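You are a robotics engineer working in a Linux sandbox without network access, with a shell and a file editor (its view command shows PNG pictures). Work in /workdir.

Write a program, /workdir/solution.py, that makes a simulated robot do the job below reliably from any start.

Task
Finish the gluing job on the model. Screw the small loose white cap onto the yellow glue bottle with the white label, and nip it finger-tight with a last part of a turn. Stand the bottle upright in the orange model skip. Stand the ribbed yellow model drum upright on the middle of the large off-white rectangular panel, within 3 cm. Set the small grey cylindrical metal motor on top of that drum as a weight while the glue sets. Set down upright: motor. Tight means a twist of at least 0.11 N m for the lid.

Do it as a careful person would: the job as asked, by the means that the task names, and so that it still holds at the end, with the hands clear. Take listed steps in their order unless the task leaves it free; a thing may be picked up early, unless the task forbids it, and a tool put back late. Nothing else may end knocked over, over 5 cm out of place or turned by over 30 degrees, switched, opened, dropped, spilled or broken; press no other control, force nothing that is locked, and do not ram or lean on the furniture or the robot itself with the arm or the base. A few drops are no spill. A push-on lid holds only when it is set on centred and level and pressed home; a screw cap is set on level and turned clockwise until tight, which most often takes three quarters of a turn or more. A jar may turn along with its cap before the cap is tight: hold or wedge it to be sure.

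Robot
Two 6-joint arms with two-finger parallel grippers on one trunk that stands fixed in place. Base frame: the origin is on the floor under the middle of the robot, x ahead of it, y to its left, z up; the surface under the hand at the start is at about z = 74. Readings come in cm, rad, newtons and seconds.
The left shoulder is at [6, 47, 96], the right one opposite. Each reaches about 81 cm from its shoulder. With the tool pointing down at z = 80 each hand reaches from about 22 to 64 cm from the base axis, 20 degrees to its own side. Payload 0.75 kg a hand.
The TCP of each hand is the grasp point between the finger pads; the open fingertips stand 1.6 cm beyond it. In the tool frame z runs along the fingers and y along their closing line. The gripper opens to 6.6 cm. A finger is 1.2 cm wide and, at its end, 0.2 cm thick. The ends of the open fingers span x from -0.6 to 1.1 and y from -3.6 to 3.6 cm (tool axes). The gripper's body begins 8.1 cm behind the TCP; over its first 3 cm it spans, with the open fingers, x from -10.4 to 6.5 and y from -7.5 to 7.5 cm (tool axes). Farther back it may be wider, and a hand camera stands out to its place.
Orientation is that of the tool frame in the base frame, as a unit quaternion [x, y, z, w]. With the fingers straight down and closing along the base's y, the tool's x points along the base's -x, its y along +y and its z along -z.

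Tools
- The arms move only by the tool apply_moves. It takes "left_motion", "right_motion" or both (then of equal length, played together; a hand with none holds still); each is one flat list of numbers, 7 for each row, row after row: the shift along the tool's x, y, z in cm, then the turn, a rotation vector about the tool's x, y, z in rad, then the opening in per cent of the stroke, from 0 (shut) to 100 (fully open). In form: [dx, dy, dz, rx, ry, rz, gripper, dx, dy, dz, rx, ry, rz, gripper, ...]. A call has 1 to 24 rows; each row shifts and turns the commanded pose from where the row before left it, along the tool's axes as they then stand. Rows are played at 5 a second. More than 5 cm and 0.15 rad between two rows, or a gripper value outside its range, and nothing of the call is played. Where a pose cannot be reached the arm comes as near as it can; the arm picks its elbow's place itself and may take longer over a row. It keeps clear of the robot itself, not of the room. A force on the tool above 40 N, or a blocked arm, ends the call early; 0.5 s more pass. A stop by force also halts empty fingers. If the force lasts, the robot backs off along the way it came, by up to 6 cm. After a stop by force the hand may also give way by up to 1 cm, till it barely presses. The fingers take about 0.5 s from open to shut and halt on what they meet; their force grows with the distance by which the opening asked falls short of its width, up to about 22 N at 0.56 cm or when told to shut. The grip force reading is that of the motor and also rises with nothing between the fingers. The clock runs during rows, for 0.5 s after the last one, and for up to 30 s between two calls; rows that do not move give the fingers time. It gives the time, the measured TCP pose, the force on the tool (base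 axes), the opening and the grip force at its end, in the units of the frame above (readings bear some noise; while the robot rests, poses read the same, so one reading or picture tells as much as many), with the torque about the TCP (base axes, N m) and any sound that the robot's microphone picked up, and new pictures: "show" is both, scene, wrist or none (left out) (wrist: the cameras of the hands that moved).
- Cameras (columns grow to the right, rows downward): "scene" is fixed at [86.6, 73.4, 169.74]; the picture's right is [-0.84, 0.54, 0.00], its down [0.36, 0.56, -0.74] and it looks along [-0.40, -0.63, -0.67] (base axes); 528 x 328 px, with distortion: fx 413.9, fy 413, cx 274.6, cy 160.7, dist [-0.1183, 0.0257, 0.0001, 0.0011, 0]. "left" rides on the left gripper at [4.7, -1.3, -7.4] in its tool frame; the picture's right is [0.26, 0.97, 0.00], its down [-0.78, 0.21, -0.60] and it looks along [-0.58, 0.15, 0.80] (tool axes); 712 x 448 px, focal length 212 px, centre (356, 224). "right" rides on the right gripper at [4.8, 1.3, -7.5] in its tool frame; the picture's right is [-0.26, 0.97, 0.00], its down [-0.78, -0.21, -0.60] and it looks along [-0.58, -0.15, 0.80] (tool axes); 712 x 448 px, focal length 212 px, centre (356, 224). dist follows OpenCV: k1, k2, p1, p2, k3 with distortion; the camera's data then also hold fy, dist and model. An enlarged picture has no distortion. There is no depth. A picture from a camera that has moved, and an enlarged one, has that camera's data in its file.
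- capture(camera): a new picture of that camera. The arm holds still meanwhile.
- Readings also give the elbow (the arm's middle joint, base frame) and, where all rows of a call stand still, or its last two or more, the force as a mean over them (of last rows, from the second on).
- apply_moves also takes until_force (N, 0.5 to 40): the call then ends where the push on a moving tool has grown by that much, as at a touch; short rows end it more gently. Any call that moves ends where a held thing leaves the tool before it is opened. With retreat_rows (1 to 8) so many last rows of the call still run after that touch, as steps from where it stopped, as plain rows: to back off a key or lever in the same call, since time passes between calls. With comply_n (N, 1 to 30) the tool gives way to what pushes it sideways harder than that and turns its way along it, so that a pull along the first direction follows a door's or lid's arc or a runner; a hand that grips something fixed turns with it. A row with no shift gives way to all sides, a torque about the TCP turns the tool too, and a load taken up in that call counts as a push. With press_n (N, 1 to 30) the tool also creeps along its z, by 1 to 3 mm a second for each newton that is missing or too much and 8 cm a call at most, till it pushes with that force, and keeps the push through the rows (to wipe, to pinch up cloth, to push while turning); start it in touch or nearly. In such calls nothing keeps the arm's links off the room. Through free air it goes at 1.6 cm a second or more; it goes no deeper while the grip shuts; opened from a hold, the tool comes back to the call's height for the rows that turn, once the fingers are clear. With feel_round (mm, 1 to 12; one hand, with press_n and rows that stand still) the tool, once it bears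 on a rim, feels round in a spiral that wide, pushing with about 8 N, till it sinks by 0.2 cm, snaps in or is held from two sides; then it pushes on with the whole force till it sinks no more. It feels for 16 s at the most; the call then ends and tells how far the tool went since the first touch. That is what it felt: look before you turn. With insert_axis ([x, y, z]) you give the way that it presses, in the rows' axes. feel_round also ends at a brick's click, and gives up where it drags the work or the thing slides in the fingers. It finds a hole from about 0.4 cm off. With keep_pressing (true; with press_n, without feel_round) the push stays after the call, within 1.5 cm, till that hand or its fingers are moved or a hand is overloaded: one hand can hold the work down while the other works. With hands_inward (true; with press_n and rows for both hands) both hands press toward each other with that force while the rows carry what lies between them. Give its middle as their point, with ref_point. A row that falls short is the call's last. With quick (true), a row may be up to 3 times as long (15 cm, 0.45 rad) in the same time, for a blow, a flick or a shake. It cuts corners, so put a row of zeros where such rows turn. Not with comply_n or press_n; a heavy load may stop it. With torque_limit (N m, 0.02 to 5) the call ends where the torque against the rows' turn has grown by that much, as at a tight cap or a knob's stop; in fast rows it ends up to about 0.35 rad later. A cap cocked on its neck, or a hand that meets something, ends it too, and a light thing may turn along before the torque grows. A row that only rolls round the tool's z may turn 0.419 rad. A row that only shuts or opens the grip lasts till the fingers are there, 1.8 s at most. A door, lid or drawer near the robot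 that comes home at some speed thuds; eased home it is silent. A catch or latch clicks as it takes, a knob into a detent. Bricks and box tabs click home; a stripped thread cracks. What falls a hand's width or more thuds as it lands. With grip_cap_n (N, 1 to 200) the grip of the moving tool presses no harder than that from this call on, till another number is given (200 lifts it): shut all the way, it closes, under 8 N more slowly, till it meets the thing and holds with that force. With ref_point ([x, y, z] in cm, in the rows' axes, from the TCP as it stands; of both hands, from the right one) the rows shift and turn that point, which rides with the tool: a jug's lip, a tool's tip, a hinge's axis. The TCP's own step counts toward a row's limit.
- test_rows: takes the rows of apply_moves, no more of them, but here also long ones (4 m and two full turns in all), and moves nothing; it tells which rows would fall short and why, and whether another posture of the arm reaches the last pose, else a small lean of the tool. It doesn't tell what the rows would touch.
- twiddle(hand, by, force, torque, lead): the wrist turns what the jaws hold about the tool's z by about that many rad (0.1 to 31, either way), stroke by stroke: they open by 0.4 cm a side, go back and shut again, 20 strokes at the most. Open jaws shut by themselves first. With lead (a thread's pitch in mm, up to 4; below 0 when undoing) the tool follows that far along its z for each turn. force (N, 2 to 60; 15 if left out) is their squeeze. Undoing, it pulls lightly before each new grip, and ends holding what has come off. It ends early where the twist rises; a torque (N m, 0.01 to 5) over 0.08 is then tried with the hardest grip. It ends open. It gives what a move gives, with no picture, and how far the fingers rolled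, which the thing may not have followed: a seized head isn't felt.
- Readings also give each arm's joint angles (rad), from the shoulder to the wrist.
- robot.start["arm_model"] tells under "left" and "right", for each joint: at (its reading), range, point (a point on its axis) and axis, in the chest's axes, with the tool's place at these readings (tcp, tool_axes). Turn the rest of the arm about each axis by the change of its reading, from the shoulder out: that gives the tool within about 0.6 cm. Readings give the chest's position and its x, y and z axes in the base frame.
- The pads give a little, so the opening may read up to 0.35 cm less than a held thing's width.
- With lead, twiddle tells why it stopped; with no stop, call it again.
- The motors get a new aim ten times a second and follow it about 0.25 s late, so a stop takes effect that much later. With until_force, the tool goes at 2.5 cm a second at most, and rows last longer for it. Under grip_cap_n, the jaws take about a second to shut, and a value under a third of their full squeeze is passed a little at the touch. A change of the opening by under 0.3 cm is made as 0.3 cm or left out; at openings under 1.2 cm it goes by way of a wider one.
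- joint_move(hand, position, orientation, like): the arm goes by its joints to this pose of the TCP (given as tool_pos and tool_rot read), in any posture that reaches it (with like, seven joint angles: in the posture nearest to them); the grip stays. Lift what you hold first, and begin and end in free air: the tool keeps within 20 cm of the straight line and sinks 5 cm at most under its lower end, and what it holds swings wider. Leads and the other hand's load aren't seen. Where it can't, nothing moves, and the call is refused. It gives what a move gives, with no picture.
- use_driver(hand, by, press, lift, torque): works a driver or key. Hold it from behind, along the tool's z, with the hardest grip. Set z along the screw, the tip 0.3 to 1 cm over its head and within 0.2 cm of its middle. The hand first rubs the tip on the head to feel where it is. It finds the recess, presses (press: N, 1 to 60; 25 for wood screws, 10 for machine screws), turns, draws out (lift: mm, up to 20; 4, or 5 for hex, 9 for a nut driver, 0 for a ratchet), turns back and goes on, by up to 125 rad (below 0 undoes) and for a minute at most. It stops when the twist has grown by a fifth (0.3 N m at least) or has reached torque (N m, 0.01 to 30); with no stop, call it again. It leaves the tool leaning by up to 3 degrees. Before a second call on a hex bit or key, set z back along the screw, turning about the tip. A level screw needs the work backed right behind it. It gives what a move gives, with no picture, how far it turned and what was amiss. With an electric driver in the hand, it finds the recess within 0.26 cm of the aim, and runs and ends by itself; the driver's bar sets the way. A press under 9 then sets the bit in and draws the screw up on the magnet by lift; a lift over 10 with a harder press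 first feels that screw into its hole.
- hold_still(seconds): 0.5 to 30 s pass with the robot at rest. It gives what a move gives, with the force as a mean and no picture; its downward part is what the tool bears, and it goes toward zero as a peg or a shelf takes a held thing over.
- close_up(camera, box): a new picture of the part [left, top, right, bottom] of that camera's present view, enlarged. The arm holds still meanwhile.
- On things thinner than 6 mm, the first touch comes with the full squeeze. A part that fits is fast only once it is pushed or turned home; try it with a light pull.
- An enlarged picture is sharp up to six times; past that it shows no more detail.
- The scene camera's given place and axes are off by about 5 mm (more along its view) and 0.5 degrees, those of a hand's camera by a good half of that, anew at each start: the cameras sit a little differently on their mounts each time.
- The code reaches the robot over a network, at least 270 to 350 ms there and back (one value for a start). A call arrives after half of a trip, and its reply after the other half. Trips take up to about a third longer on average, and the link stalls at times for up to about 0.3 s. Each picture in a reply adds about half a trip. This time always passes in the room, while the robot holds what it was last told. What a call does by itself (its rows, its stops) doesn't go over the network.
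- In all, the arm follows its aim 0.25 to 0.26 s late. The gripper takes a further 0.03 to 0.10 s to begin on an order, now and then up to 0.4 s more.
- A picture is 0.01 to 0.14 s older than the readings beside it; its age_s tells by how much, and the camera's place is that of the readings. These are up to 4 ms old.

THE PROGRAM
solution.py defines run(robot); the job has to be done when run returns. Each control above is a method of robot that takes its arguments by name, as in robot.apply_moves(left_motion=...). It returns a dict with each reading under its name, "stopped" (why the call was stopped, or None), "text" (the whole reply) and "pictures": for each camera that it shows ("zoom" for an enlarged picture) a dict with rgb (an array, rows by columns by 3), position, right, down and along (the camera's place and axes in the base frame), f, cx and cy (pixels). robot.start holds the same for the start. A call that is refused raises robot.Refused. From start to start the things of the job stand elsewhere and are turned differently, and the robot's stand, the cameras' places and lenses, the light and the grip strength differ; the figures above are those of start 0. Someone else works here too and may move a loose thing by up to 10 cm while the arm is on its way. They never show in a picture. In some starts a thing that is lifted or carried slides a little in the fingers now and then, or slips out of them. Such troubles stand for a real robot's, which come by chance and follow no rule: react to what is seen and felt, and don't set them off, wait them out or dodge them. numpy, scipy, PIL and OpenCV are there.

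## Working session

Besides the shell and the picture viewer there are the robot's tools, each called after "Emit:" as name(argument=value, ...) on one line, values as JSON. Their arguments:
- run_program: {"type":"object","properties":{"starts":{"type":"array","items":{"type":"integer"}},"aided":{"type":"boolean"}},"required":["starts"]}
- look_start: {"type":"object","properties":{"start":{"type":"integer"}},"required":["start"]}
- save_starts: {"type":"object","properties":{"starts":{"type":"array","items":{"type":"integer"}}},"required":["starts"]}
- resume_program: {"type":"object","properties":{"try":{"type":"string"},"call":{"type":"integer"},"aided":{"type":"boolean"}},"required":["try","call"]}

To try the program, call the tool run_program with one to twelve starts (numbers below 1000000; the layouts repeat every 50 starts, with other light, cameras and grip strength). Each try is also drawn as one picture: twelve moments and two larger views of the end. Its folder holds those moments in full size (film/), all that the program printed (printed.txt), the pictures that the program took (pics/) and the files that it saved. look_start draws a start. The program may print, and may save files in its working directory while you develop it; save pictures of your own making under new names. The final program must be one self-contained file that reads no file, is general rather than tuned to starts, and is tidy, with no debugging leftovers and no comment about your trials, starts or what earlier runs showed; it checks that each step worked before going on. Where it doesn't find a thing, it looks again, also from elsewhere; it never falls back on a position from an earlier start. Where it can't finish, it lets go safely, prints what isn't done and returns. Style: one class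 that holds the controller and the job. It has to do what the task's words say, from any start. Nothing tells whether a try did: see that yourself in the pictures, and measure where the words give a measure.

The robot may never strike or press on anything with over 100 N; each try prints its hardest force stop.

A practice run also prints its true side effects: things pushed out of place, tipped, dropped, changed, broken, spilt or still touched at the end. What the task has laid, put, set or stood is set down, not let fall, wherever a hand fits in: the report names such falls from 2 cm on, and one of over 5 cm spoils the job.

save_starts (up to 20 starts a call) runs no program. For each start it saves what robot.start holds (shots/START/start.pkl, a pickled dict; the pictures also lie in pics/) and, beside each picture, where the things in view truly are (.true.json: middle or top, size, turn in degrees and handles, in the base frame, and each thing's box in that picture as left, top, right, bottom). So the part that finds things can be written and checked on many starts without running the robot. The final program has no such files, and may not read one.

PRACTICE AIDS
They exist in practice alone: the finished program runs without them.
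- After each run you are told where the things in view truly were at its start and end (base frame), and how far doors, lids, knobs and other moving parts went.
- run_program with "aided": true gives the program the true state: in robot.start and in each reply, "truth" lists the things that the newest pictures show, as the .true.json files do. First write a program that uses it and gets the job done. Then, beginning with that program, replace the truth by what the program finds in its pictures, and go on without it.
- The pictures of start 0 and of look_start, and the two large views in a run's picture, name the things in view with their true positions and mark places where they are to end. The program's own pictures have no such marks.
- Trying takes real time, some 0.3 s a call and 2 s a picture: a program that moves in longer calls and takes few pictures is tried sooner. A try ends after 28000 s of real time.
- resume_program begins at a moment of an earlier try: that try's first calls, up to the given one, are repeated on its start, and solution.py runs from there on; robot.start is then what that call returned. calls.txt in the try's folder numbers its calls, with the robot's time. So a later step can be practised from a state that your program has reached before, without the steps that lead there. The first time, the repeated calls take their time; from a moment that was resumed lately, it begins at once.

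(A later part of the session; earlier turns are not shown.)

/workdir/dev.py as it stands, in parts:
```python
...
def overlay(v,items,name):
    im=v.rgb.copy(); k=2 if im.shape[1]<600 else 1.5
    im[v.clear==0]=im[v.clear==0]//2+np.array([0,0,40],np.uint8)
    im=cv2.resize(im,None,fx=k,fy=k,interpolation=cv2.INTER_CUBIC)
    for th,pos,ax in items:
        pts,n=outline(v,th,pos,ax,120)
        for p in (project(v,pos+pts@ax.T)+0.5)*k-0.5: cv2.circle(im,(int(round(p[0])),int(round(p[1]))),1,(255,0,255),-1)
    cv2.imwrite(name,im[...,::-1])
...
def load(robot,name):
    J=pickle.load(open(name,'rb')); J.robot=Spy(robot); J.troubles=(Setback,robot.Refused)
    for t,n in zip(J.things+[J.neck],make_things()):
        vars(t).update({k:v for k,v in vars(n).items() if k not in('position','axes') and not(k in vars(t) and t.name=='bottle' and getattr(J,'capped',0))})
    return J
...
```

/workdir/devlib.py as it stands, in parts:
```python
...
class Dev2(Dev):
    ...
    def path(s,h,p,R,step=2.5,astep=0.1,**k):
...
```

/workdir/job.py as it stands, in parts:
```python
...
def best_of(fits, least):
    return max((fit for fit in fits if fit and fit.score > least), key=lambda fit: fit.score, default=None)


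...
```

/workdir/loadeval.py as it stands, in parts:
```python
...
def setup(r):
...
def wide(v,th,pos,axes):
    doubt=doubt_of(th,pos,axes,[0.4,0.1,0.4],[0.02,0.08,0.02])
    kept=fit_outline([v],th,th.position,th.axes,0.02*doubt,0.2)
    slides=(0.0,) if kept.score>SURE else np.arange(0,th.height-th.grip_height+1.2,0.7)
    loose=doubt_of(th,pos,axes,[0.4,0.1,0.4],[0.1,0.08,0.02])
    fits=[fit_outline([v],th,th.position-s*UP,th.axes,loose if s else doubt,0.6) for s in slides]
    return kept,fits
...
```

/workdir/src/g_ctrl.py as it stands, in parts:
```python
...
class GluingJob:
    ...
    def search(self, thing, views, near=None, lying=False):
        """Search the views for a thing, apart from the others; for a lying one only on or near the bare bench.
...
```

Emit:
run_program(starts=[206,207,208,209,210,211,212,213,214,215], aided=true)

```text
start 206: the program ran to its end; ended at 541 s after 308 calls; force stops 0; side effects: none; picture: runs/076_start206/film.png
truly, at the start (base frame, cm): glue bottle middle [47.5, -5.7, 78.9], turned -99.0 degrees; model skip middle [58.0, -19.5, 76.3], turned 0.0 degrees; yellow model drum middle [32.1, -10.7, 77.1], turned 85.0 degrees; spare floor panel middle [35.2, 15.8, 74.4], turned -59.0 degrees; drive motor middle [40.4, -10.4, 76.8], turned -52.0 degrees; lid middle [49.0, 2.0, 74.8], turned -90.0 degrees; model timber middle [63.5, -33.8, 74.7], turned -85.0 degrees; model timber middle [66.0, -27.5, 74.7], turned -104.0 degrees; spare wheel middle [57.0, -44.5, 75.1], turned -90.0 degrees; model timber middle [65.0, -36.0, 74.7], turned -86.0 degrees; cup of nuts middle [70.5, -18.5, 77.0], turned -90.0 degrees; paint brush middle [66.4, 9.1, 74.5], turned 5.0 degrees
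truly, at the end (base frame, cm): glue bottle middle [57.9, -19.3, 79.3], turned -79.0 degrees; model skip middle [58.0, -19.5, 76.3], turned 0.0 degrees; yellow model drum middle [35.2, 15.5, 77.9], turned 104.0 degrees; spare floor panel middle [35.2, 15.8, 74.4], turned -59.0 degrees; drive motor middle [35.3, 15.8, 83.9], turned -49.0 degrees; near cab door middle [27.5, -74.5, 89.9], turned to 0.0 degrees (shut 0.0, open 80.0); far cab door middle [44.9, -74.5, 89.9], turned to 0.0 degrees (shut 0.0, open 80.0); spare wheel middle [57.0, -44.5, 75.1], turned -90.0 degrees; stray screw middle [53.2, -25.7, 74.2], turned -106.0 degrees; loading ramp middle [57.0, 47.7, 74.6], turned -90.0 degrees; lid middle [57.9, -19.3, 83.7], turned -151.0 degrees; truck front wheels middle [36.2, -76.5, 78.3], turned to -0.0 degrees (shut 0.0, open 360.0); model truck middle [36.2, -95.7, 88.5], turned -90.0 degrees
truly, parts that move: near cab door turns from 0 (shut) to 80 (open) degrees: 0 at the start, 0 to 0 on the way, 0 at the end; far cab door turns from 0 (shut) to 80 (open) degrees: 0 at the start, 0 to 0 on the way, 0 at the end; truck front wheels turns from 0 (shut) to 360 (open) degrees: -0 at the start, -0 to -0 on the way, -0 at the end
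bottle r l10 c0.8 [48. -5.]>[38. -4.] | !! pick_up @34: the bottle has slid in the fingers | take_stock@60 | bottle r l10 c0.8 [48. -5.]>[38. -4.] | cap r l28 c2.8 [49.  2.]>[ 46. -18.] | set_cap_on@134 | tighten@174 cap-340 bottle0 T0.46 | bottle r l10 c0.8 [38. -4.]>[ 58. -19.] | !! pick_up @189: the motor has been moved | take_stock@211 | bottle r l10 c0.5 [38. -4.]>[ 58. -19.] | drum l l20 c1.8 [ 32. -10.]>[35. 16.] | motor r l35 c2.6 [50. -9.]>[35. 16.] | take_stock@308
open: []

start 207: the program ran to its end; ended at 496 s after 278 calls; force stops 0; side effects: none; picture: runs/076_start207/film.png
truly, at the start (base frame, cm): glue bottle middle [43.2, -12.4, 78.9], turned 175.0 degrees; model skip middle [58.0, -24.5, 76.3], turned 0.0 degrees; yellow model drum middle [33.8, -13.0, 77.1], turned -20.0 degrees; spare floor panel middle [35.2, 15.4, 74.4], turned -165.0 degrees; drive motor middle [29.1, -1.8, 76.8], turned -137.0 degrees; lid middle [49.0, -3.0, 74.8], turned -90.0 degrees; model timber middle [63.5, -38.8, 74.7], turned -85.0 degrees; model timber middle [66.0, -32.5, 74.7], turned -104.0 degrees; spare wheel middle [57.0, -49.5, 75.1], turned -90.0 degrees
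truly, at the end (base frame, cm): glue bottle middle [57.4, -24.6, 79.3], turned 159.0 degrees; model skip middle [58.1, -24.5, 76.3], turned 0.0 degrees; yellow model drum middle [35.3, 15.4, 77.9], turned 10.0 degrees; spare floor panel middle [35.2, 15.4, 74.4], turned -165.0 degrees; drive motor middle [35.3, 15.3, 83.9], turned -119.0 degrees; stray screw middle [51.4, 29.3, 74.2], turned -111.0 degrees; lid middle [57.4, -24.6, 83.7], turned -159.0 degrees; stray screw middle [53.2, -30.7, 74.2], turned -106.0 degrees; loading ramp middle [57.0, 42.7, 74.6], turned -90.0 degrees; spare wheel middle [57.0, -49.5, 75.1], turned -90.0 degrees
truly, parts that move: near cab door turns from 0 (shut) to 80 (open) degrees: 0 at the start, 0 to 0 on the way, 0 at the end
cap r l20 c4.1 [50. -4.]>[ 42. -24.] | set_cap_on@83 | tighten@126 cap-284 bottle1 T0.54 | bottle r l10 c0.5 [ 44. -13.]>[ 59. -25.] | drum l l35 c2.7 [ 35. -14.]>[36. 15.] | !! pick_up @168: the drum has been moved | take_stock@189 | drum r l10 c0.5 [ 36. -19.]>[34.  4.] | drum l l0 c0.0 [34.  4.]>[36. 15.] | motor l l0 c0.0 [30. -3.]>[36. 15.] | take_stock@278
open: []

start 208: the program ran to its end; ended at 450 s after 271 calls; force stops 0; side effects: none; picture: runs/076_start208/film.png
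truly, at the start (base frame, cm): glue bottle middle [44.9, -1.9, 78.9], turned -149.0 degrees; model skip middle [63.0, -14.5, 76.3], turned 0.0 degrees; yellow model drum middle [52.0, -15.7, 77.1], turned 133.0 degrees; spare floor panel middle [49.1, 19.9, 74.4], turned -82.0 degrees; drive motor middle [36.9, -3.7, 76.8], turned 177.0 degrees; lid middle [54.0, 7.0, 74.8], turned -90.0 degrees
truly, at the end (base frame, cm): glue bottle middle [63.5, -14.5, 79.3], turned -178.0 degrees; model skip middle [63.0, -14.5, 76.3], turned 0.0 degrees; yellow model drum middle [49.3, 19.8, 77.9], turned -178.0 degrees; spare floor panel middle [49.1, 19.9, 74.4], turned -82.0 degrees; drive motor middle [49.2, 19.7, 83.9], turned -157.0 degrees; near cab door middle [32.5, -69.5, 89.9], turned to 0.0 degrees (shut 0.0, open 80.0); far cab door middle [49.9, -69.5, 89.9], turned to 0.0 degrees (shut 0.0, open 80.0); truck front wheels middle [41.2, -71.5, 78.3], turned to -0.0 degrees (shut 0.0, open 360.0); model truck middle [41.2, -90.7, 88.5], turned -90.0 degrees; stray screw middle [59.1, -33.1, 74.2], turned 20.0 degrees
truly, parts that move: near cab door turns from 0 (shut) to 80 (open) degrees: 0 at the start, 0 to 0 on the way, 0 at the end; far cab door turns from 0 (shut) to 80 (open) degrees: 0 at the start, 0 to 0 on the way, 0 at the end; truck front wheels turns from 0 (shut) to 360 (open) degrees: -0 at the start, -0 to -0 on the way, -0 at the end
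bottle l l20 c1.2 [45. -2.]>[38. 14.] | cap l l20 c1.7 [54.  7.]>[38. 26.] | set_cap_on@107 | tighten@135 cap-271 bottle0 T0.44 | bottle r l42 c2.2 [38. 14.]>[ 63. -15.] | drum r l20 c1.1 [ 52. -16.]>[36.  6.] | drum l l0 c0.0 [36.  6.]>[49. 20.] | motor l l10 c1.0 [37. -4.]>[49. 20.] | take_stock@271
open: []

start 209: the program ran to its end; ended at 500 s after 295 calls; force stops 0; side effects: none; picture: runs/076_start209/film.png
truly, at the start (base frame, cm): glue bottle middle [44.1, 3.3, 78.9], turned 102.0 degrees; model skip middle [58.0, -14.5, 76.3], turned 0.0 degrees; yellow model drum middle [27.8, -12.8, 77.1], turned -44.0 degrees; spare floor panel middle [43.5, 24.4, 74.4], turned -78.0 degrees; drive motor middle [33.2, 7.0, 76.8], turned -154.0 degrees; lid middle [49.0, 7.0, 74.8], turned -90.0 degrees
truly, at the end (base frame, cm): glue bottle middle [57.9, -14.4, 79.3], turned 78.0 degrees; model skip middle [58.0, -14.5, 76.3], turned 0.0 degrees; yellow model drum middle [43.7, 24.2, 77.9], turned -5.0 degrees; spare floor panel middle [43.5, 24.4, 74.4], turned -78.0 degrees; drive motor middle [43.7, 24.2, 83.9], turned -129.0 degrees; near cab door middle [27.5, -69.5, 89.9], turned to 0.0 degrees (shut 0.0, open 80.0); stray screw middle [51.4, 39.3, 74.2], turned -111.0 degrees; far cab door middle [44.9, -69.5, 89.9], turned to 0.0 degrees (shut 0.0, open 80.0); truck front wheels middle [36.2, -71.5, 78.3], turned to -0.0 degrees (shut 0.0, open 360.0); stray screw middle [54.1, -33.1, 74.2], turned 20.0 degrees; model truck middle [36.2, -90.7, 88.5], turned -90.0 degrees; spare wheel middle [57.0, -39.5, 75.1], turned -90.0 degrees; stray screw middle [53.0, 20.5, 74.2], turned -35.0 degrees; loading ramp middle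 [57.0, 52.7, 74.6], turned -90.0 degrees; green battery middle [58.0, -50.0, 75.0], turned -86.0 degrees; stray screw middle [53.2, -20.7, 74.2], turned -106.0 degrees
truly, parts that move: near cab door turns from 0 (shut) to 80 (open) degrees: 0 at the start, 0 to 0 on the way, 0 at the end; truck front wheels turns from 0 (shut) to 360 (open) degrees: -0 at the start, -0 to -0 on the way, -0 at the end; far cab door turns from 0 (shut) to 80 (open) degrees: 0 at the start, 0 to 0 on the way, 0 at the end
bottle r l28 c1.5 [44.  4.]>[ 44. -10.] | cap r l42 c3.3 [49.  8.]>[ 46. -22.] | set_cap_on@108 | tighten@148 cap-289 bottle-2 T0.41 | bottle r l20 c1.0 [ 44. -10.]>[ 58. -14.] | drum r l0 c0.0 [ 27. -12.]>[30.  0.] | !! pick_up @185: the drum has been moved | take_stock@207 | drum r l0 c0.0 [ 30. -20.]>[30.  0.] | drum l l0 c0.0 [30. -0.]>[43. 25.] | motor l l0 c0.0 [33.  8.]>[43. 25.] | take_stock@295
open: []

start 210: the program ran to its end; ended at 523 s after 319 calls; force stops 0; side effects: none; picture: runs/076_start210/film.png
truly, at the start (base frame, cm): glue bottle middle [43.3, -2.4, 78.9], turned -82.0 degrees; model skip middle [58.0, -24.5, 76.3], turned 0.0 degrees; yellow model drum middle [27.0, -25.4, 77.1], turned -7.0 degrees; spare floor panel middle [41.7, 10.8, 74.4], turned 10.0 degrees; drive motor middle [42.2, -13.3, 76.8], turned 131.0 degrees; lid middle [49.0, -3.0, 74.8], turned -90.0 degrees; spare wheel middle [57.0, -49.5, 75.1], turned -90.0 degrees; model timber middle [63.5, -38.8, 74.7], turned -85.0 degrees; model timber middle [66.0, -32.5, 74.7], turned -104.0 degrees; paint brush middle [66.4, 4.1, 74.5], turned 5.0 degrees; model timber middle [65.0, -41.0, 74.7], turned -86.0 degrees; paint stirrer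 middle [69.1, 8.4, 74.4], turned -10.0 degrees; cup of nuts middle [70.5, -23.5, 77.0], turned -90.0 degrees; yellow duster middle [67.3, -9.4, 74.0], its own corners [[57.3, 1.0, 74.1], [56.7, -18.8, 74.1], [76.6, -19.4, 74.2], [77.2, 0.3, 74.1]], 100% lying open
truly, at the end (base frame, cm): glue bottle middle [57.9, -24.3, 79.3], turned -108.0 degrees; model skip middle [58.0, -24.5, 76.3], turned 0.0 degrees; yellow model drum middle [42.1, 10.5, 77.9], turned 27.0 degrees; spare floor panel middle [41.7, 10.8, 74.4], turned 10.0 degrees; drive motor middle [42.4, 10.5, 83.9], turned 169.0 degrees; stray screw middle [51.4, 29.3, 74.2], turned -111.0 degrees; stray screw middle [53.2, -30.7, 74.2], turned -106.0 degrees; lid middle [57.9, -24.3, 83.7], turned -100.0 degrees; loading ramp middle [57.0, 42.7, 74.6], turned -90.0 degrees; spare wheel middle [57.0, -49.5, 75.1], turned -90.0 degrees
bottle r l10 c0.6 [43. -2.]>[36. -4.] | cap r l20 c1.5 [49. -2.]>[ 30. -12.] | set_cap_on@99 | tighten@137 cap-268 bottle0 T0.44 | bottle r l10 c0.5 [36. -4.]>[ 58. -24.] | drum r l0 c0.0 [ 27. -25.]>[30.  0.] | drum l l0 c0.1 [30.  0.]>[41. 11.] | motor r l0 c0.0 [ 42. -13.]>[30.  0.] | motor l l0 c0.1 [30.  0.]>[42. 11.] | !! pick_up @253: the motor has been moved | take_stock@275 | motor l l20 c1.2 [33. -7.]>[42. 11.] | take_stock@319
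open: []

start 211: the program ran to its end; ended at 480 s after 281 calls; force stops 0; side effects: none; picture: runs/076_start211/film.png
truly, at the start (base frame, cm): glue bottle middle [46.8, -15.1, 78.9], turned -157.0 degrees; model skip middle [58.0, -19.5, 76.3], turned 0.0 degrees; yellow model drum middle [39.8, -7.6, 77.1], turned 97.0 degrees; spare floor panel middle [35.7, 14.5, 74.4], turned -144.0 degrees; drive motor middle [44.4, -1.4, 76.8], turned 77.0 degrees; lid middle [49.0, 2.0, 74.8], turned -90.0 degrees; stray screw middle [53.0, 15.5, 74.2], turned -35.0 degrees; stray screw middle [54.1, -38.1, 74.2], turned 20.0 degrees; model timber middle [63.5, -33.8, 74.7], turned -85.0 degrees; model timber middle [66.0, -27.5, 74.7], turned -104.0 degrees; spare wheel middle [57.0, -44.5, 75.1], turned -90.0 degrees; cup of nuts middle [70.5, -18.5, 77.0], turned -90.0 degrees; model timber middle [65.0, -36.0, 74.7], turned -86.0 degrees; yellow duster middle [67.3, -4.4, 74.0], its own corners [[57.3, 6.0, 74.1], [56.7, -13.8, 74.1], [76.6, -14.4, 74.2], [77.2, 5.3, 74.1]], 100% lying open; paint brush middle [66.4, 9.1, 74.5], turned 5.0 degrees
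truly, at the end (base frame, cm): glue bottle middle [58.0, -19.4, 79.3], turned -166.0 degrees; model skip middle [58.0, -19.5, 76.3], turned 0.0 degrees; yellow model drum middle [35.7, 14.1, 77.9], turned 93.0 degrees; spare floor panel middle [35.7, 14.5, 74.4], turned -144.0 degrees; drive motor middle [35.7, 14.1, 83.9], turned 105.0 degrees; near cab door middle [27.5, -74.5, 89.9], turned to 0.0 degrees (shut 0.0, open 80.0); stray screw middle [51.4, 34.3, 74.2], turned -111.0 degrees; far cab door middle [44.9, -74.5, 89.9], turned to 0.0 degrees (shut 0.0, open 80.0); spare wheel middle [57.0, -44.5, 75.1], turned -90.0 degrees; stray screw middle [53.2, -25.7, 74.2], turned -106.0 degrees; loading ramp middle [57.0, 47.7, 74.6], turned -90.0 degrees; lid middle [58.0, -19.4, 83.7], turned 146.0 degrees; truck front wheels middle [36.2, -76.5, 78.3], turned to -0.0 degrees (shut 0.0, open 360.0); green battery middle [58.0, -55.0, 75.0], turned -86.0 degrees
truly, parts that move: near cab door turns from 0 (shut) to 80 (open) degrees: 0 at the start, 0 to 0 on the way, 0 at the end; far cab door turns from 0 (shut) to 80 (open) degrees: 0 at the start, 0 to 0 on the way, 0 at the end; truck front wheels turns from 0 (shut) to 360 (open) degrees: -0 at the start, -0 to -0 on the way, -0 at the end
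bottle r l0 c0.0 [ 46. -15.]>[30. -2.] | cap l l28 c2.7 [49.  2.]>[38.  6.] | set_cap_on@113 | tighten@145 cap-280 bottle-1 T0.58 | bottle r l10 c0.7 [30. -2.]>[ 57. -19.] | drum l l28 c2.4 [39. -7.]>[35. 15.] | !! pick_up @185: the motor has been moved | take_stock@207 | drum l l28 c2.0 [39. -7.]>[35. 15.] | motor r l35 c2.1 [49. -9.]>[35. 14.] | take_stock@281
open: []

start 212: the program ran to its end; ended at 428 s after 248 calls; force stops 0; side effects: none; picture: runs/076_start212/film.png
truly, at the start (base frame, cm): glue bottle middle [47.6, -3.4, 78.9], turned -141.0 degrees; model skip middle [58.0, -19.5, 76.3], turned 0.0 degrees; yellow model drum middle [30.1, -8.6, 77.1], turned 131.0 degrees; spare floor panel middle [35.9, 11.8, 74.4], turned -168.0 degrees; drive motor middle [36.8, -7.2, 76.8], turned 2.0 degrees; lid middle [49.0, 2.0, 74.8], turned -90.0 degrees; model timber middle [66.0, -27.5, 74.7], turned -104.0 degrees; model timber middle [63.5, -33.8, 74.7], turned -85.0 degrees; cup of nuts middle [70.5, -18.5, 77.0], turned -90.0 degrees; spare wheel middle [57.0, -44.5, 75.1], turned -90.0 degrees; model timber middle [65.0, -36.0, 74.7], turned -86.0 degrees; yellow duster middle [67.3, -4.4, 74.0], its own corners [[57.3, 6.0, 74.1], [56.7, -13.8, 74.1], [76.6, -14.4, 74.2], [77.2, 5.3, 74.1]], 100% lying open
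truly, at the end (base frame, cm): glue bottle middle [57.7, -19.2, 79.3], turned -163.0 degrees; model skip middle [58.0, -19.5, 76.3], turned 0.0 degrees; yellow model drum middle [35.9, 11.7, 77.9], turned 118.0 degrees; spare floor panel middle [35.9, 11.8, 74.4], turned -168.0 degrees; drive motor middle [35.9, 11.9, 83.9], turned 13.0 degrees; near cab door middle [27.5, -74.5, 89.9], turned to 0.0 degrees (shut 0.0, open 80.0); stray screw middle [51.4, 34.3, 74.2], turned -111.0 degrees; stray screw middle [53.2, -25.7, 74.2], turned -106.0 degrees; loading ramp middle [57.0, 47.7, 74.6], turned -90.0 degrees; spare wheel middle [57.0, -44.5, 75.1], turned -90.0 degrees; far cab door middle [44.9, -74.5, 89.9], turned to 0.0 degrees (shut 0.0, open 80.0); lid middle [57.7, -19.2, 83.7], turned 141.0 degrees
truly, parts that move: near cab door turns from 0 (shut) to 80 (open) degrees: 0 at the start, 0 to 0 on the way, 0 at the end; truck front wheels turns from 0 (shut) to 360 (open) degrees: -0 at the start, -0 to -0 on the way, -0 at the end; far cab door turns from 0 (shut) to 80 (open) degrees: 0 at the start, 0 to 0 on the way, 0 at the end
bottle r l20 c1.2 [47. -4.]>[34. -2.] | cap r l28 c1.6 [48.  1.]>[ 44. -14.] | set_cap_on@100 | tighten@140 cap-351 bottle-2 T0.44 | bottle r l10 c0.9 [34. -2.]>[ 57. -20.] | drum l l20 c1.4 [30. -9.]>[35. 11.] | motor l l20 c1.3 [36. -8.]>[35. 11.] | take_stock@248
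open: []

start 213: the program ran to its end; ended at 470 s after 272 calls; force stops 0; side effects: none; picture: runs/076_start213/film.png
truly, at the start (base frame, cm): glue bottle middle [48.7, -8.6, 78.9], turned -111.0 degrees; model skip middle [63.0, -19.5, 76.3], turned 0.0 degrees; yellow model drum middle [43.4, -26.4, 77.1], turned -49.0 degrees; spare floor panel middle [40.6, 20.8, 74.4], turned 10.0 degrees; drive motor middle [47.5, 4.4, 76.8], turned 20.0 degrees; lid middle [54.0, 2.0, 74.8], turned -90.0 degrees
truly, at the end (base frame, cm): glue bottle middle [63.0, -19.5, 79.3], turned -131.0 degrees; model skip middle [63.0, -19.5, 76.3], turned 0.0 degrees; yellow model drum middle [40.7, 20.8, 77.9], turned -1.0 degrees; spare floor panel middle [40.6, 20.8, 74.4], turned 10.0 degrees; drive motor middle [40.7, 20.9, 83.9], turned 28.0 degrees; near cab door middle [32.5, -74.5, 89.9], turned to 0.0 degrees (shut 0.0, open 80.0); stray screw middle [56.4, 34.3, 74.2], turned -111.0 degrees; far cab door middle [49.9, -74.5, 89.9], turned to 0.0 degrees (shut 0.0, open 80.0)
truly, parts that move: near cab door turns from 0 (shut) to 80 (open) degrees: 0 at the start, 0 to 0 on the way, 0 at the end; far cab door turns from 0 (shut) to 80 (open) degrees: 0 at the start, 0 to 0 on the way, 0 at the end
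bottle r l10 c0.5 [48. -9.]>[36. -8.] | cap r l42 c7.3 [54.  2.]>[ 48. -18.] | set_cap_on@106 | tighten@140 cap-339 bottle-1 T0.50 | bottle r l28 c1.5 [36. -8.]>[ 62. -20.] | drum r l10 c0.5 [ 43. -27.]>[36.  0.] | drum l l10 c0.5 [36.  0.]>[40. 21.] | motor l l20 c1.0 [47.  4.]>[40. 21.] | take_stock@272
open: []

start 214: the program ran to its end; ended at 501 s after 290 calls; force stops 0; side effects: none; picture: runs/076_start214/film.png
truly, at the start (base frame, cm): glue bottle middle [52.9, -19.4, 78.9], turned 22.0 degrees; model skip middle [63.0, -24.5, 76.3], turned 0.0 degrees; yellow model drum middle [41.1, -31.5, 77.1], turned 58.0 degrees; spare floor panel middle [47.5, 11.1, 74.4], turned -4.0 degrees; drive motor middle [44.3, -4.2, 76.8], turned 130.0 degrees; lid middle [54.0, -3.0, 74.8], turned -90.0 degrees; spare wheel middle [62.0, -49.5, 75.1], turned -90.0 degrees
truly, at the end (base frame, cm): glue bottle middle [63.3, -24.4, 79.3], turned 6.0 degrees; model skip middle [63.0, -24.5, 76.3], turned 0.0 degrees; yellow model drum middle [47.6, 10.9, 77.9], turned 109.0 degrees; spare floor panel middle [47.5, 11.1, 74.4], turned -4.0 degrees; drive motor middle [47.7, 10.8, 83.9], turned 148.0 degrees; near cab door middle [32.5, -79.5, 89.9], turned to 0.0 degrees (shut 0.0, open 80.0); stray screw middle [56.4, 29.3, 74.2], turned -111.0 degrees; stray screw middle [58.2, -30.7, 74.2], turned -106.0 degrees
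truly, parts that move: near cab door turns from 0 (shut) to 80 (open) degrees: 0 at the start, 0 to 0 on the way, 0 at the end
bottle r l0 c0.2 [ 53. -20.]>[ 36. -16.] | cap r l35 c3.7 [54. -3.]>[ 48. -18.] | set_cap_on@98 | tighten@131 cap-267 bottle-2 T0.45 | bottle r l20 c1.1 [ 36. -16.]>[ 63. -25.] | drum r l0 c0.2 [ 41. -32.]>[36. -2.] | !! pick_up @172: the drum has been moved | take_stock@193 | drum r l0 c0.2 [ 49. -32.]>[36. -2.] | drum l l10 c0.5 [36. -2.]>[47. 11.] | motor l l28 c1.5 [44. -5.]>[47. 11.] | take_stock@290
open: []

start 215: the program ran to its end; ended at 533 s after 309 calls; force stops 0; side effects: none; picture: runs/076_start215/film.png
truly, at the start (base frame, cm): glue bottle middle [51.0, -7.8, 78.9], turned -103.0 degrees; model skip middle [63.0, -14.5, 76.3], turned 0.0 degrees; yellow model drum middle [54.8, 1.3, 77.1], turned -25.0 degrees; spare floor panel middle [48.6, 30.9, 74.4], turned 18.0 degrees; drive motor middle [44.3, -6.7, 76.8], turned -115.0 degrees; lid middle [54.0, 7.0, 74.8], turned -90.0 degrees; paint brush middle [71.4, 14.1, 74.5], turned 5.0 degrees; paint stirrer middle [74.1, 18.4, 74.4], turned -10.0 degrees
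truly, at the end (base frame, cm): glue bottle middle [63.5, -14.6, 79.3], turned -152.0 degrees; model skip middle [63.0, -14.5, 76.3], turned 0.0 degrees; yellow model drum middle [49.0, 31.0, 77.9], turned 54.0 degrees; spare floor panel middle [48.6, 30.9, 74.4], turned 18.0 degrees; drive motor middle [49.0, 31.1, 83.9], turned -80.0 degrees; near cab door middle [32.5, -69.5, 89.9], turned to 0.0 degrees (shut 0.0, open 80.0); far cab door middle [49.9, -69.5, 89.9], turned to 0.0 degrees (shut 0.0, open 80.0); truck front wheels middle [41.2, -71.5, 78.3], turned to -0.0 degrees (shut 0.0, open 360.0); model truck middle [41.2, -90.7, 88.5], turned -90.0 degrees; stray screw middle [59.1, -33.1, 74.2], turned 20.0 degrees
truly, parts that move: near cab door turns from 0 (shut) to 80 (open) degrees: 0 at the start, 0 to 0 on the way, 0 at the end; far cab door turns from 0 (shut) to 80 (open) degrees: 0 at the start, 0 to 0 on the way, 0 at the end; truck front wheels turns from 0 (shut) to 360 (open) degrees: -0 at the start, -0 to -0 on the way, -0 at the end; drill switch turns from 0 (shut) to 24 (open) degrees: -0 at the start, -0 to -0 on the way, -0 at the end
bottle r l20 c1.0 [51. -8.]>[36.  4.] | cap l l20 c1.7 [54.  7.]>[44. 12.] | set_cap_on@100 | tighten@133 cap-328 bottle0 T0.44 | bottle r l35 c1.8 [36.  4.]>[ 63. -14.] | !! pick_up @155: the bottle has slid in the fingers | take_stock@181 | bottle r l28 c1.8 [36.  5.]>[ 63. -14.] | !! pick_up @190: the bottle has slid in the fingers | take_stock@216 | bottle r l28 c2.4 [36.  4.]>[ 63. -14.] | drum l l35 c2.7 [55.  1.]>[49. 31.] | motor l l28 c2.1 [44. -7.]>[49. 31.] | take_stock@309
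open: []
```

```bash
cd /workdir; grep -n "== deliver bottle" -A32 runs/076_start207/log.txt | cut -c1-200 | sed -n 3,33p; echo; grep -n "pick_up @155\|pick_up @190" -B5 runs/076_start215/log.txt | cut -c1-220
```

```text
79-   bottle r l10 c0.5 [ 44. -13.]>[ 59. -25.]
80-== pick_up bottle  call 138 t 256.7
81-  look 18 call 141 right [ 44.32 -12.94  88.39] shift [0.01 0.06 0.01] 0.7deg
82-    seen bottle [ 44.55 -13.11  74.  ] d [0.17 0.07] true [43.5, -12.5, 78.9]
83-  look 19 call 143 right [ 44.63 -13.29  80.87] shift [ 0.06 -0.11  0.01] 0.1deg
84-    seen bottle [ 44.53 -13.13  74.  ] d [-0.02 -0.02] true [43.5, -12.5, 78.9]
85-      truth 149 glue bottle [43.5, -12.4, 78.9] > [43.4, -12.5, 80.5] tilt 0
86-      truth 149 lid [43.5, -12.4, 83.4] > [43.4, -12.5, 85.0] tilt 0
87-  look 20 call 150 right [ 44.42 -13.26  81.99] shift [-0.01  0.03  0.01] 0.1deg
88-    load bottle [1.01 0.   6.16] d [ 0.02  0.   -0.07] tilt [-0.43  0.12] z 75.75 true [75.7, 85.5] 0 score 0.97 w 3.78 all [0.91, 0.97]
89-== carry   skip call 150 t 272.9
90-      truth 151 glue bottle [43.4, -12.5, 80.6] > [52.6, -16.7, 85.4] tilt 0
91-      truth 151 lid [43.4, -12.5, 85.0] > [52.7, -16.7, 89.9] tilt 0
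92-  look 21 call 152 right [ 53.74 -17.36  86.92] shift [0.04 0.04 0.06] 0.2deg
93-    load bottle [1.01 0.01 6.14] d [ 0.    0.01 -0.01] tilt [-0.04  0.24] z 80.69 true [80.6, 90.4] 0 score 0.86 w 3.78 all [0.87, 0.86]
94-      truth 153 glue bottle [52.6, -16.7, 85.5] > [57.8, -24.3, 86.4] tilt 1
95-      truth 153 lid [52.7, -16.7, 89.9] > [57.7, -24.4, 90.9] tilt 1
96-  look 22 call 154 right [ 58.92 -25.01  87.91] shift [-0.04 -0.04  0.05] 0.1deg
97-    load bottle [1.   0.   6.12] d [-0.01 -0.01 -0.02] tilt [ 0.76 -0.75] z 81.71 true [81.5, 91.4] 1 score 0.94 w 3.78 all [0.93, 0.94]
98-    seen skip [ 58.9  -25.12  74.  ] d [-0.12  0.01] true [58.0, -24.5, 76.3]
99-== set_down   call 154 t 281.0
100-      truth 155 glue bottle [57.8, -24.3, 86.4] > [57.8, -24.5, 79.9] tilt 0
101-      truth 155 lid [57.8, -24.4, 90.9] > [57.9, -24.5, 84.3] tilt 0
102-  look 23 call 156 right [ 59.   -25.16  81.29] shift [-0.02 -0.04 -0.03] 0.1deg
103-    load bottle [ 0.43 -0.05  5.99] d [-0.57 -0.05 -0.13] tilt [ 2.73 -5.75] z 75.31 true [74.9, 84.8] 0 score 0.05 w 3.78 all [0.22, 0.19, 0.22, 0.15, 0.12, 0.05]
104-      truth 157 glue bottle [57.8, -24.5, 79.9] > [57.8, -24.6, 79.7] tilt 7
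105-      truth 157 lid [57.9, -24.5, 84.3] > [58.3, -24.4, 84.1] tilt 7
106-      truth 161 glue bottle [57.9, -24.3, 79.4] > [57.4, -24.6, 79.3] tilt 0
107-      truth 161 lid [58.3, -24.2, 83.8] > [57.4, -24.6, 83.7] tilt 0
108-  look 24 call 163 right [ 59.17 -24.91  88.85] shift [-0.03  0.02  0.03] 0.2deg
109-    seen bottle [ 58.65 -25.18  74.4 ] d [-0.47 -0.15] true [57.4, -24.6, 79.3]

99-    seen bottle [36.07  4.18 74.  ] d [ 0.2  -0.01] true [35.9, 3.9, 78.9]
100-  look 26 call 151 right [35.69  3.96 80.57] shift [ 0.04 -0.07 -0.2 ] 0.1deg
101-    seen bottle [36.04  4.13 74.  ] d [-0.03 -0.06] true [35.9, 3.9, 78.9]
102-  look 27 call 155 right [36.05  4.07 82.23] shift [0.02 0.08 0.17] 0.1deg
103-    load bottle [ 4.53 -0.12  6.79] d [ 1.26 -0.12  1.68] tilt [-0.25 -1.08] z 74.08 true [74.0, 83.9] 1 score 0.35 w 3.78 all [0.89, 0.89, 0.77, 0.4, 0.37, 0.35]
104:!! pick_up @155: the bottle has slid in the fingers
--
134-    seen bottle [36.33  4.55 74.  ] d [0.05 0.04] true [36.2, 4.3, 78.9]
135-  look 36 call 186 right [36.17  4.34 80.85] shift [ 0.08 -0.08 -0.1 ] 0.3deg
136-    seen bottle [36.35  4.53 74.  ] d [ 0.01 -0.03] true [36.2, 4.3, 78.9]
137-  look 37 call 190 right [36.3   4.32 81.9 ] shift [-0.04  0.01  0.03] 0.0deg
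138-    load bottle [3.66 0.14 6.68] d [0.97 0.14 1.19] tilt [0.56 1.2 ] z 74.28 true [74.1, 84.0] 1 score 0.24 w 3.81 all [0.95, 0.97, 0.5, 0.29, 0.28, 0.24]
139:!! pick_up @190: the bottle has slid in the fingers
```

```bash
cd /workdir; cat loadeval.py | head -60; cat loadset.py | head -50; ls runs/076_start207/*.pkl; grep -h "load " runs/07[2-6]*/log.txt | python -c "
import sys,re,numpy as np
R=[]
for l in sys.stdin:
    m=re.search(r'load (\w+) .*tilt \[(.*?)\] z (\S+) true \[(\S+), \S+\] (\d+)',l)
    if m:
        t=np.hypot(*map(float,m[2].split())); R.append((m[1],round(t,1),int(m[5]),round(float(m[3])-float(m[4]),2)))
print(len(R)); print(sorted([r for r in R if abs(r[1]-r[2])>2.5 or abs(r[3])>0.6],key=lambda r:r[0]))
"
```

```text
import sys,json,pickle
from dev import *
from PIL import Image
from multiprocessing import Pool
D=pickle.load(open('data2/loads.pkl','rb'))
def setup(r):
    T={t.name:t for t in make_things()}; th=T[r['name']]
    if r['name']=='bottle' and r['capped']:
        th.parts[1]=T['cap'].parts[0]+(NECK_TOP-CAP_DEPTH-0.3)*UP; th.height=th.parts[1][:,2].max()
    axes=tool_axes(0,r['lean']); pos=r['tcp']
    p=json.load(open(r['pic'][:-3]+'json')); p['rgb']=np.array(Image.open(r['pic']).convert('RGB'))
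    v=make_view(p,axes@r['camera_axes'],pos+axes@r['camera'])
    for b in hand_bodies(r['w'])[:-len(HAND_BOXES)]: blank_out(v.clear,v,pos+b@axes.T,v.f*0.012)
    th.position,th.axes=pos+axes@r['load'],np.eye(3)
    return v,th,pos,axes
def doubt_of(th,pos,axes,sh,ro):
    spread=np.zeros((6,6)); spread[:3,:3],spread[3:,3:]=axes*sh,axes*ro
    spread[:3,3:]=np.cross(spread[3:,3:].T,th.position-pos-axes@PAD_POINT).T
    return spread@spread.T
def old(v,th,pos,axes):
    doubt=doubt_of(th,pos,axes,[0.4,0.1,0.4],[0.02,0.08,0.02])
    kept=fit_outline([v],th,th.position,th.axes,0.02*doubt,0.2)
    slides=(0.0,) if kept.score>SURE else np.arange(0,th.height-th.grip_height+1.2,0.7)
    fits=[fit_outline([v],th,th.position-s*UP,th.axes,doubt,0.6) for s in slides]
    return kept,fits
def wide(v,th,pos,axes):
    doubt=doubt_of(th,pos,axes,[0.4,0.1,0.4],[0.02,0.08,0.02])
    kept=fit_outline([v],th,th.position,th.axes,0.02*doubt,0.2)
    slides=(0.0,) if kept.score>SURE else np.arange(0,th.height-th.grip_height+1.2,0.7)
    loose=doubt_of(th,pos,axes,[0.4,0.1,0.4],[0.1,0.08,0.02])
    fits=[fit_outline([v],th,th.position-s*UP,th.axes,loose if s else doubt,0.6) for s in slides]
    return kept,fits
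def one(r):
    v,th,pos,axes=setup(r); kept,fits=globals()[sys.argv[1]](v,th,pos,axes)
    return th.position,kept,fits
if __name__=='__main__':
    cv2.setNumThreads(1)
    with Pool(2) as P: R=P.map(one,D,20)
    pickle.dump(R,open('data2/loads_%s.pkl'%sys.argv[1],'wb'))
"""rebuild load measurements from aided logs -> data2/loads.pkl"""
import glob,re,pickle,json,sys,numpy as np
from dev import *
num=lambda s: np.array([float(x) for x in re.findall(r'-?\d+\.?\d*',s)])
out=[]
for d in sorted(glob.glob('runs/04[1-9]_*')+glob.glob('runs/05[2-39]_*')+glob.glob('runs/06*')):
    try: L=open(d+'/log.txt').read().split('\n'); J=pickle.load(open(sorted(glob.glob(d+'/J*.pkl'))[0],'rb'))
    except Exception as e: continue
    caps=[int(l.split()[0]) for l in open(d+'/calls.txt') if l.split()[-1]=='capture']
    pics=[f for f in sorted(glob.glob(d+'/pics/*.png')) if 'zoom' not in f and not f.split('/')[-1].startswith('000')]
    if len(caps)!=len(pics): print('skip',d,len(caps),len(pics)); continue
    pic=dict(zip(caps,pics)); lean=0; capped=False; last=None; truth={}; lying=False
    for i,l in enumerate(L):
        if l.startswith('== tighten'): capped=True
        if l.startswith('== stand_up'): lying=True
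        if l.startswith(('== deliver','== cap_bottle')): lying=False
        if l.startswith('== hold_bottle'): lean=0
        m=re.match(r'   (\w+) [lr] l(-?\d+) c',l)
        if m: lean=math.radians(int(m[2]))
        m=re.match(r'      truth \d+ (.+?) \[.*> (\[.*\]) tilt (\d+)',l)
        if m: truth[m[1]]=(num(m[2]),int(m[3]))
        m=re.match(r'  look \d+ call (\d+) (\w+) (\[.*?\])',l)
        if m: look=(int(m[1]),m[2],num(m[3]),i)
        m=re.match(r'    load (\w+) (\[.*?\]) d (\[.*?\]) tilt (\[.*?\]) z (\S+) true (\[.*?\]) (\d+) score (\S+) w (\S+)',l)
        rec=None
        if m:
            rec=dict(name=m[1],load=num(m[2])-num(m[3]),foot=num(m[6])[0],tilt=int(m[7]),w=float(m[9]),slid=False); last=dict(rec,load=num(m[2]))
        m=re.match(r'!! \w+ @(\d+): the (\w+) has slid',l)
        if m and last and last['name']==m[2] and NAMES[m[2]] in truth:
            c,t=truth[NAMES[m[2]]]; h={'bottle':4.9,'drum':3.15,'motor':2.8,'cap':.8}[m[2]]
            rec=dict(last,foot=c[2]-h,tilt=t,slid=True); last=None
        if rec and not lying and look[0] in pic:
            arm=J.left if look[1]=='left' else J.right
            out.append(dict(rec,run=d,call=look[0],pic=pic[look[0]],tcp=look[2],lean=lean,capped=capped,camera=arm.camera,camera_axes=arm.camera_axes))
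pickle.dump(out,open('data2/loads.pkl','wb')); print(len(out),collections.Counter((r['name'],r['slid']) for r in out))
runs/076_start207/J022.pkl
runs/076_start207/J048.pkl
runs/076_start207/J138.pkl
runs/076_start207/J163.pkl
runs/076_start207/J168.pkl
runs/076_start207/J189.pkl
runs/076_start207/J212.pkl
runs/076_start207/J232.pkl
runs/076_start207/J256.pkl
runs/076_start207/last168.pkl
1133
[('bottle', np.float64(2.7), 0, -0.06), ('bottle', np.float64(6.4), 0, 0.41), ('motor', np.float64(3.1), 0, -0.24), ('motor', np.float64(0.5), 4, -0.11), ('motor', np.float64(0.9), 5, -0.08)]
```

```bash
cd /workdir; cat > t38.py <<'E'
import sys,json,glob; sys.path.insert(0,'/workdir')
from loadeval import *
d='runs/076_start207'
J=pickle.load(open(d+'/J138.pkl','rb'))
caps=[int(l.split()[0]) for l in open(d+'/calls.txt') if l.split()[-1]=='capture']
pics=[f for f in sorted(glob.glob(d+'/pics/*.png')) if 'zoom' not in f and not f.split('/')[-1].startswith('000')]
r=dict(name='bottle',capped=True,lean=math.radians(10),tcp=np.array([59.,-25.16,81.29]),pic=dict(zip(caps,pics))[156],camera=J.right.camera,camera_axes=J.right.camera_axes,w=3.78,load=np.array([1.0,0,6.12]))
v,th,pos,axes=setup(r); kept,fits=wide(v,th,pos,axes)
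print('kept',kept.score,kept.edged)
for f in fits: print('%.2f %.2f'%(f.score,f.edged),f.position-th.position,np.degrees(np.cross(UP,f.axes[:,2]))[:2])
b=best_of(fits,0)
overlay(v,[(th,th.position,th.axes)],'v/a.png'); overlay(v,[(th,b.position,b.axes)],'v/b.png')
A=[cv2.imread(f)[60:520,300:800] for f in('v/a.png','v/b.png')]; cv2.imwrite('v/c.png',np.hstack(A))
E
python t38.py
```

```text
kept 0.5623549665062076 0.5623549665062076
0.70 0.70 [ 0.58 -0.06  0.08] [-0.37 -5.55]
0.63 0.63 [ 0.66 -0.05 -0.13] [-0.37 -3.27]
0.34 0.34 [-0.17  0.02 -1.23] [0.14 1.08]
0.23 0.23 [-0.16  0.05 -2.  ] [0.44 0.93]
0.20 0.20 [-0.03 -0.01 -2.93] [-0.23 -0.97]
0.20 0.21 [-0.06 -0.04 -3.53] [-0.47 -0.53]
0.15 0.19 [-0.1  -0.04 -4.12] [-0.47  0.12]
0.11 0.14 [ 0.12 -0.04 -4.63] [-0.64  1.55]
0.04 0.08 [-0.03  0.02 -5.59] [ 0.36 -0.07]
```

View /workdir/v/c.png

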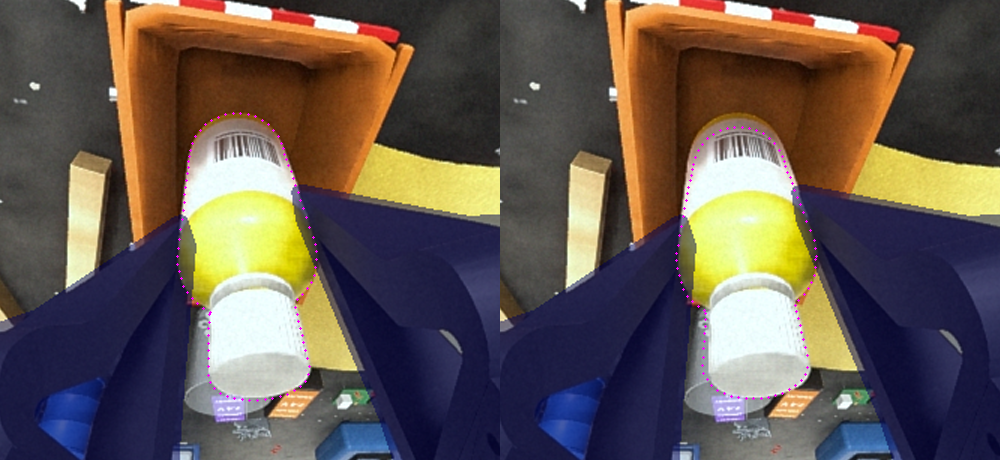

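```bash
cd /workdir; cat loadrep.py; sed -i "s#glob.glob('runs/06\*'))#glob.glob('runs/06*')+glob.glob('runs/07*'))#" loadset.py; python loadset.py | tail -3; time timeout 570 python loadeval.py wide
```

```text
import sys,pickle
from dev import *
D=pickle.load(open('data2/loads.pkl','rb')); R=pickle.load(open('data2/loads_%s.pkl'%sys.argv[1],'rb'))
K=collections.defaultdict(list); E=collections.defaultdict(list)
for i,(r,(p,kept,fits)) in enumerate(zip(D,R)):
    f=best_of(fits,min(SURE,max(FAIR,kept.score)+CLEARLY)); q=p if f is None else f.position
    b=best_of(fits,0)
    e=q[2]-r['foot']-0.1; K[r['name']].append(kept.score); E[r['name']].append(e)
    if abs(e)>0.6 or norm(q-p)>0.6 or r['slid'] or not kept.score>0.35 or r['tilt']>3:
        print(i,r['run'][5:],r['call'],r['name'],'slid' if r['slid'] else '','kept %.2f'%kept.score,'best %.2f'%(b.score if b else -1),'taken' if f else '-','move %.1f'%norm(q-p),'prior err %.1f'%(p[2]-r['foot']-.1),'err %.1f'%e,'tilt %d'%r['tilt'],np.degrees(np.cross(UP,b.axes[:,2]))[:2].round() if b else '')
for n in K: print(n,'kept pct',np.nanpercentile(K[n],[1,5,25,50]),'err',np.percentile(E[n],[1,10,50,90,99]))
skip runs/060_start136 101 59
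skip runs/062_start136 93 51
skip runs/070_start158 46 24Traceback (most recent call last):
  File "/workdir/loadset.py", line 9, in <module>
    caps=[int(l.split()[0]) for l in open(d+'/calls.txt') if l.split()[-1]=='capture']
                                     ~~~~^^^^^^^^^^^^^^^^
FileNotFoundError: [Errno 2] No such file or directory: 'runs/073_start167/calls.txt'

real	1m28.646s
user	2m31.785s
sys	0m20.195s
```

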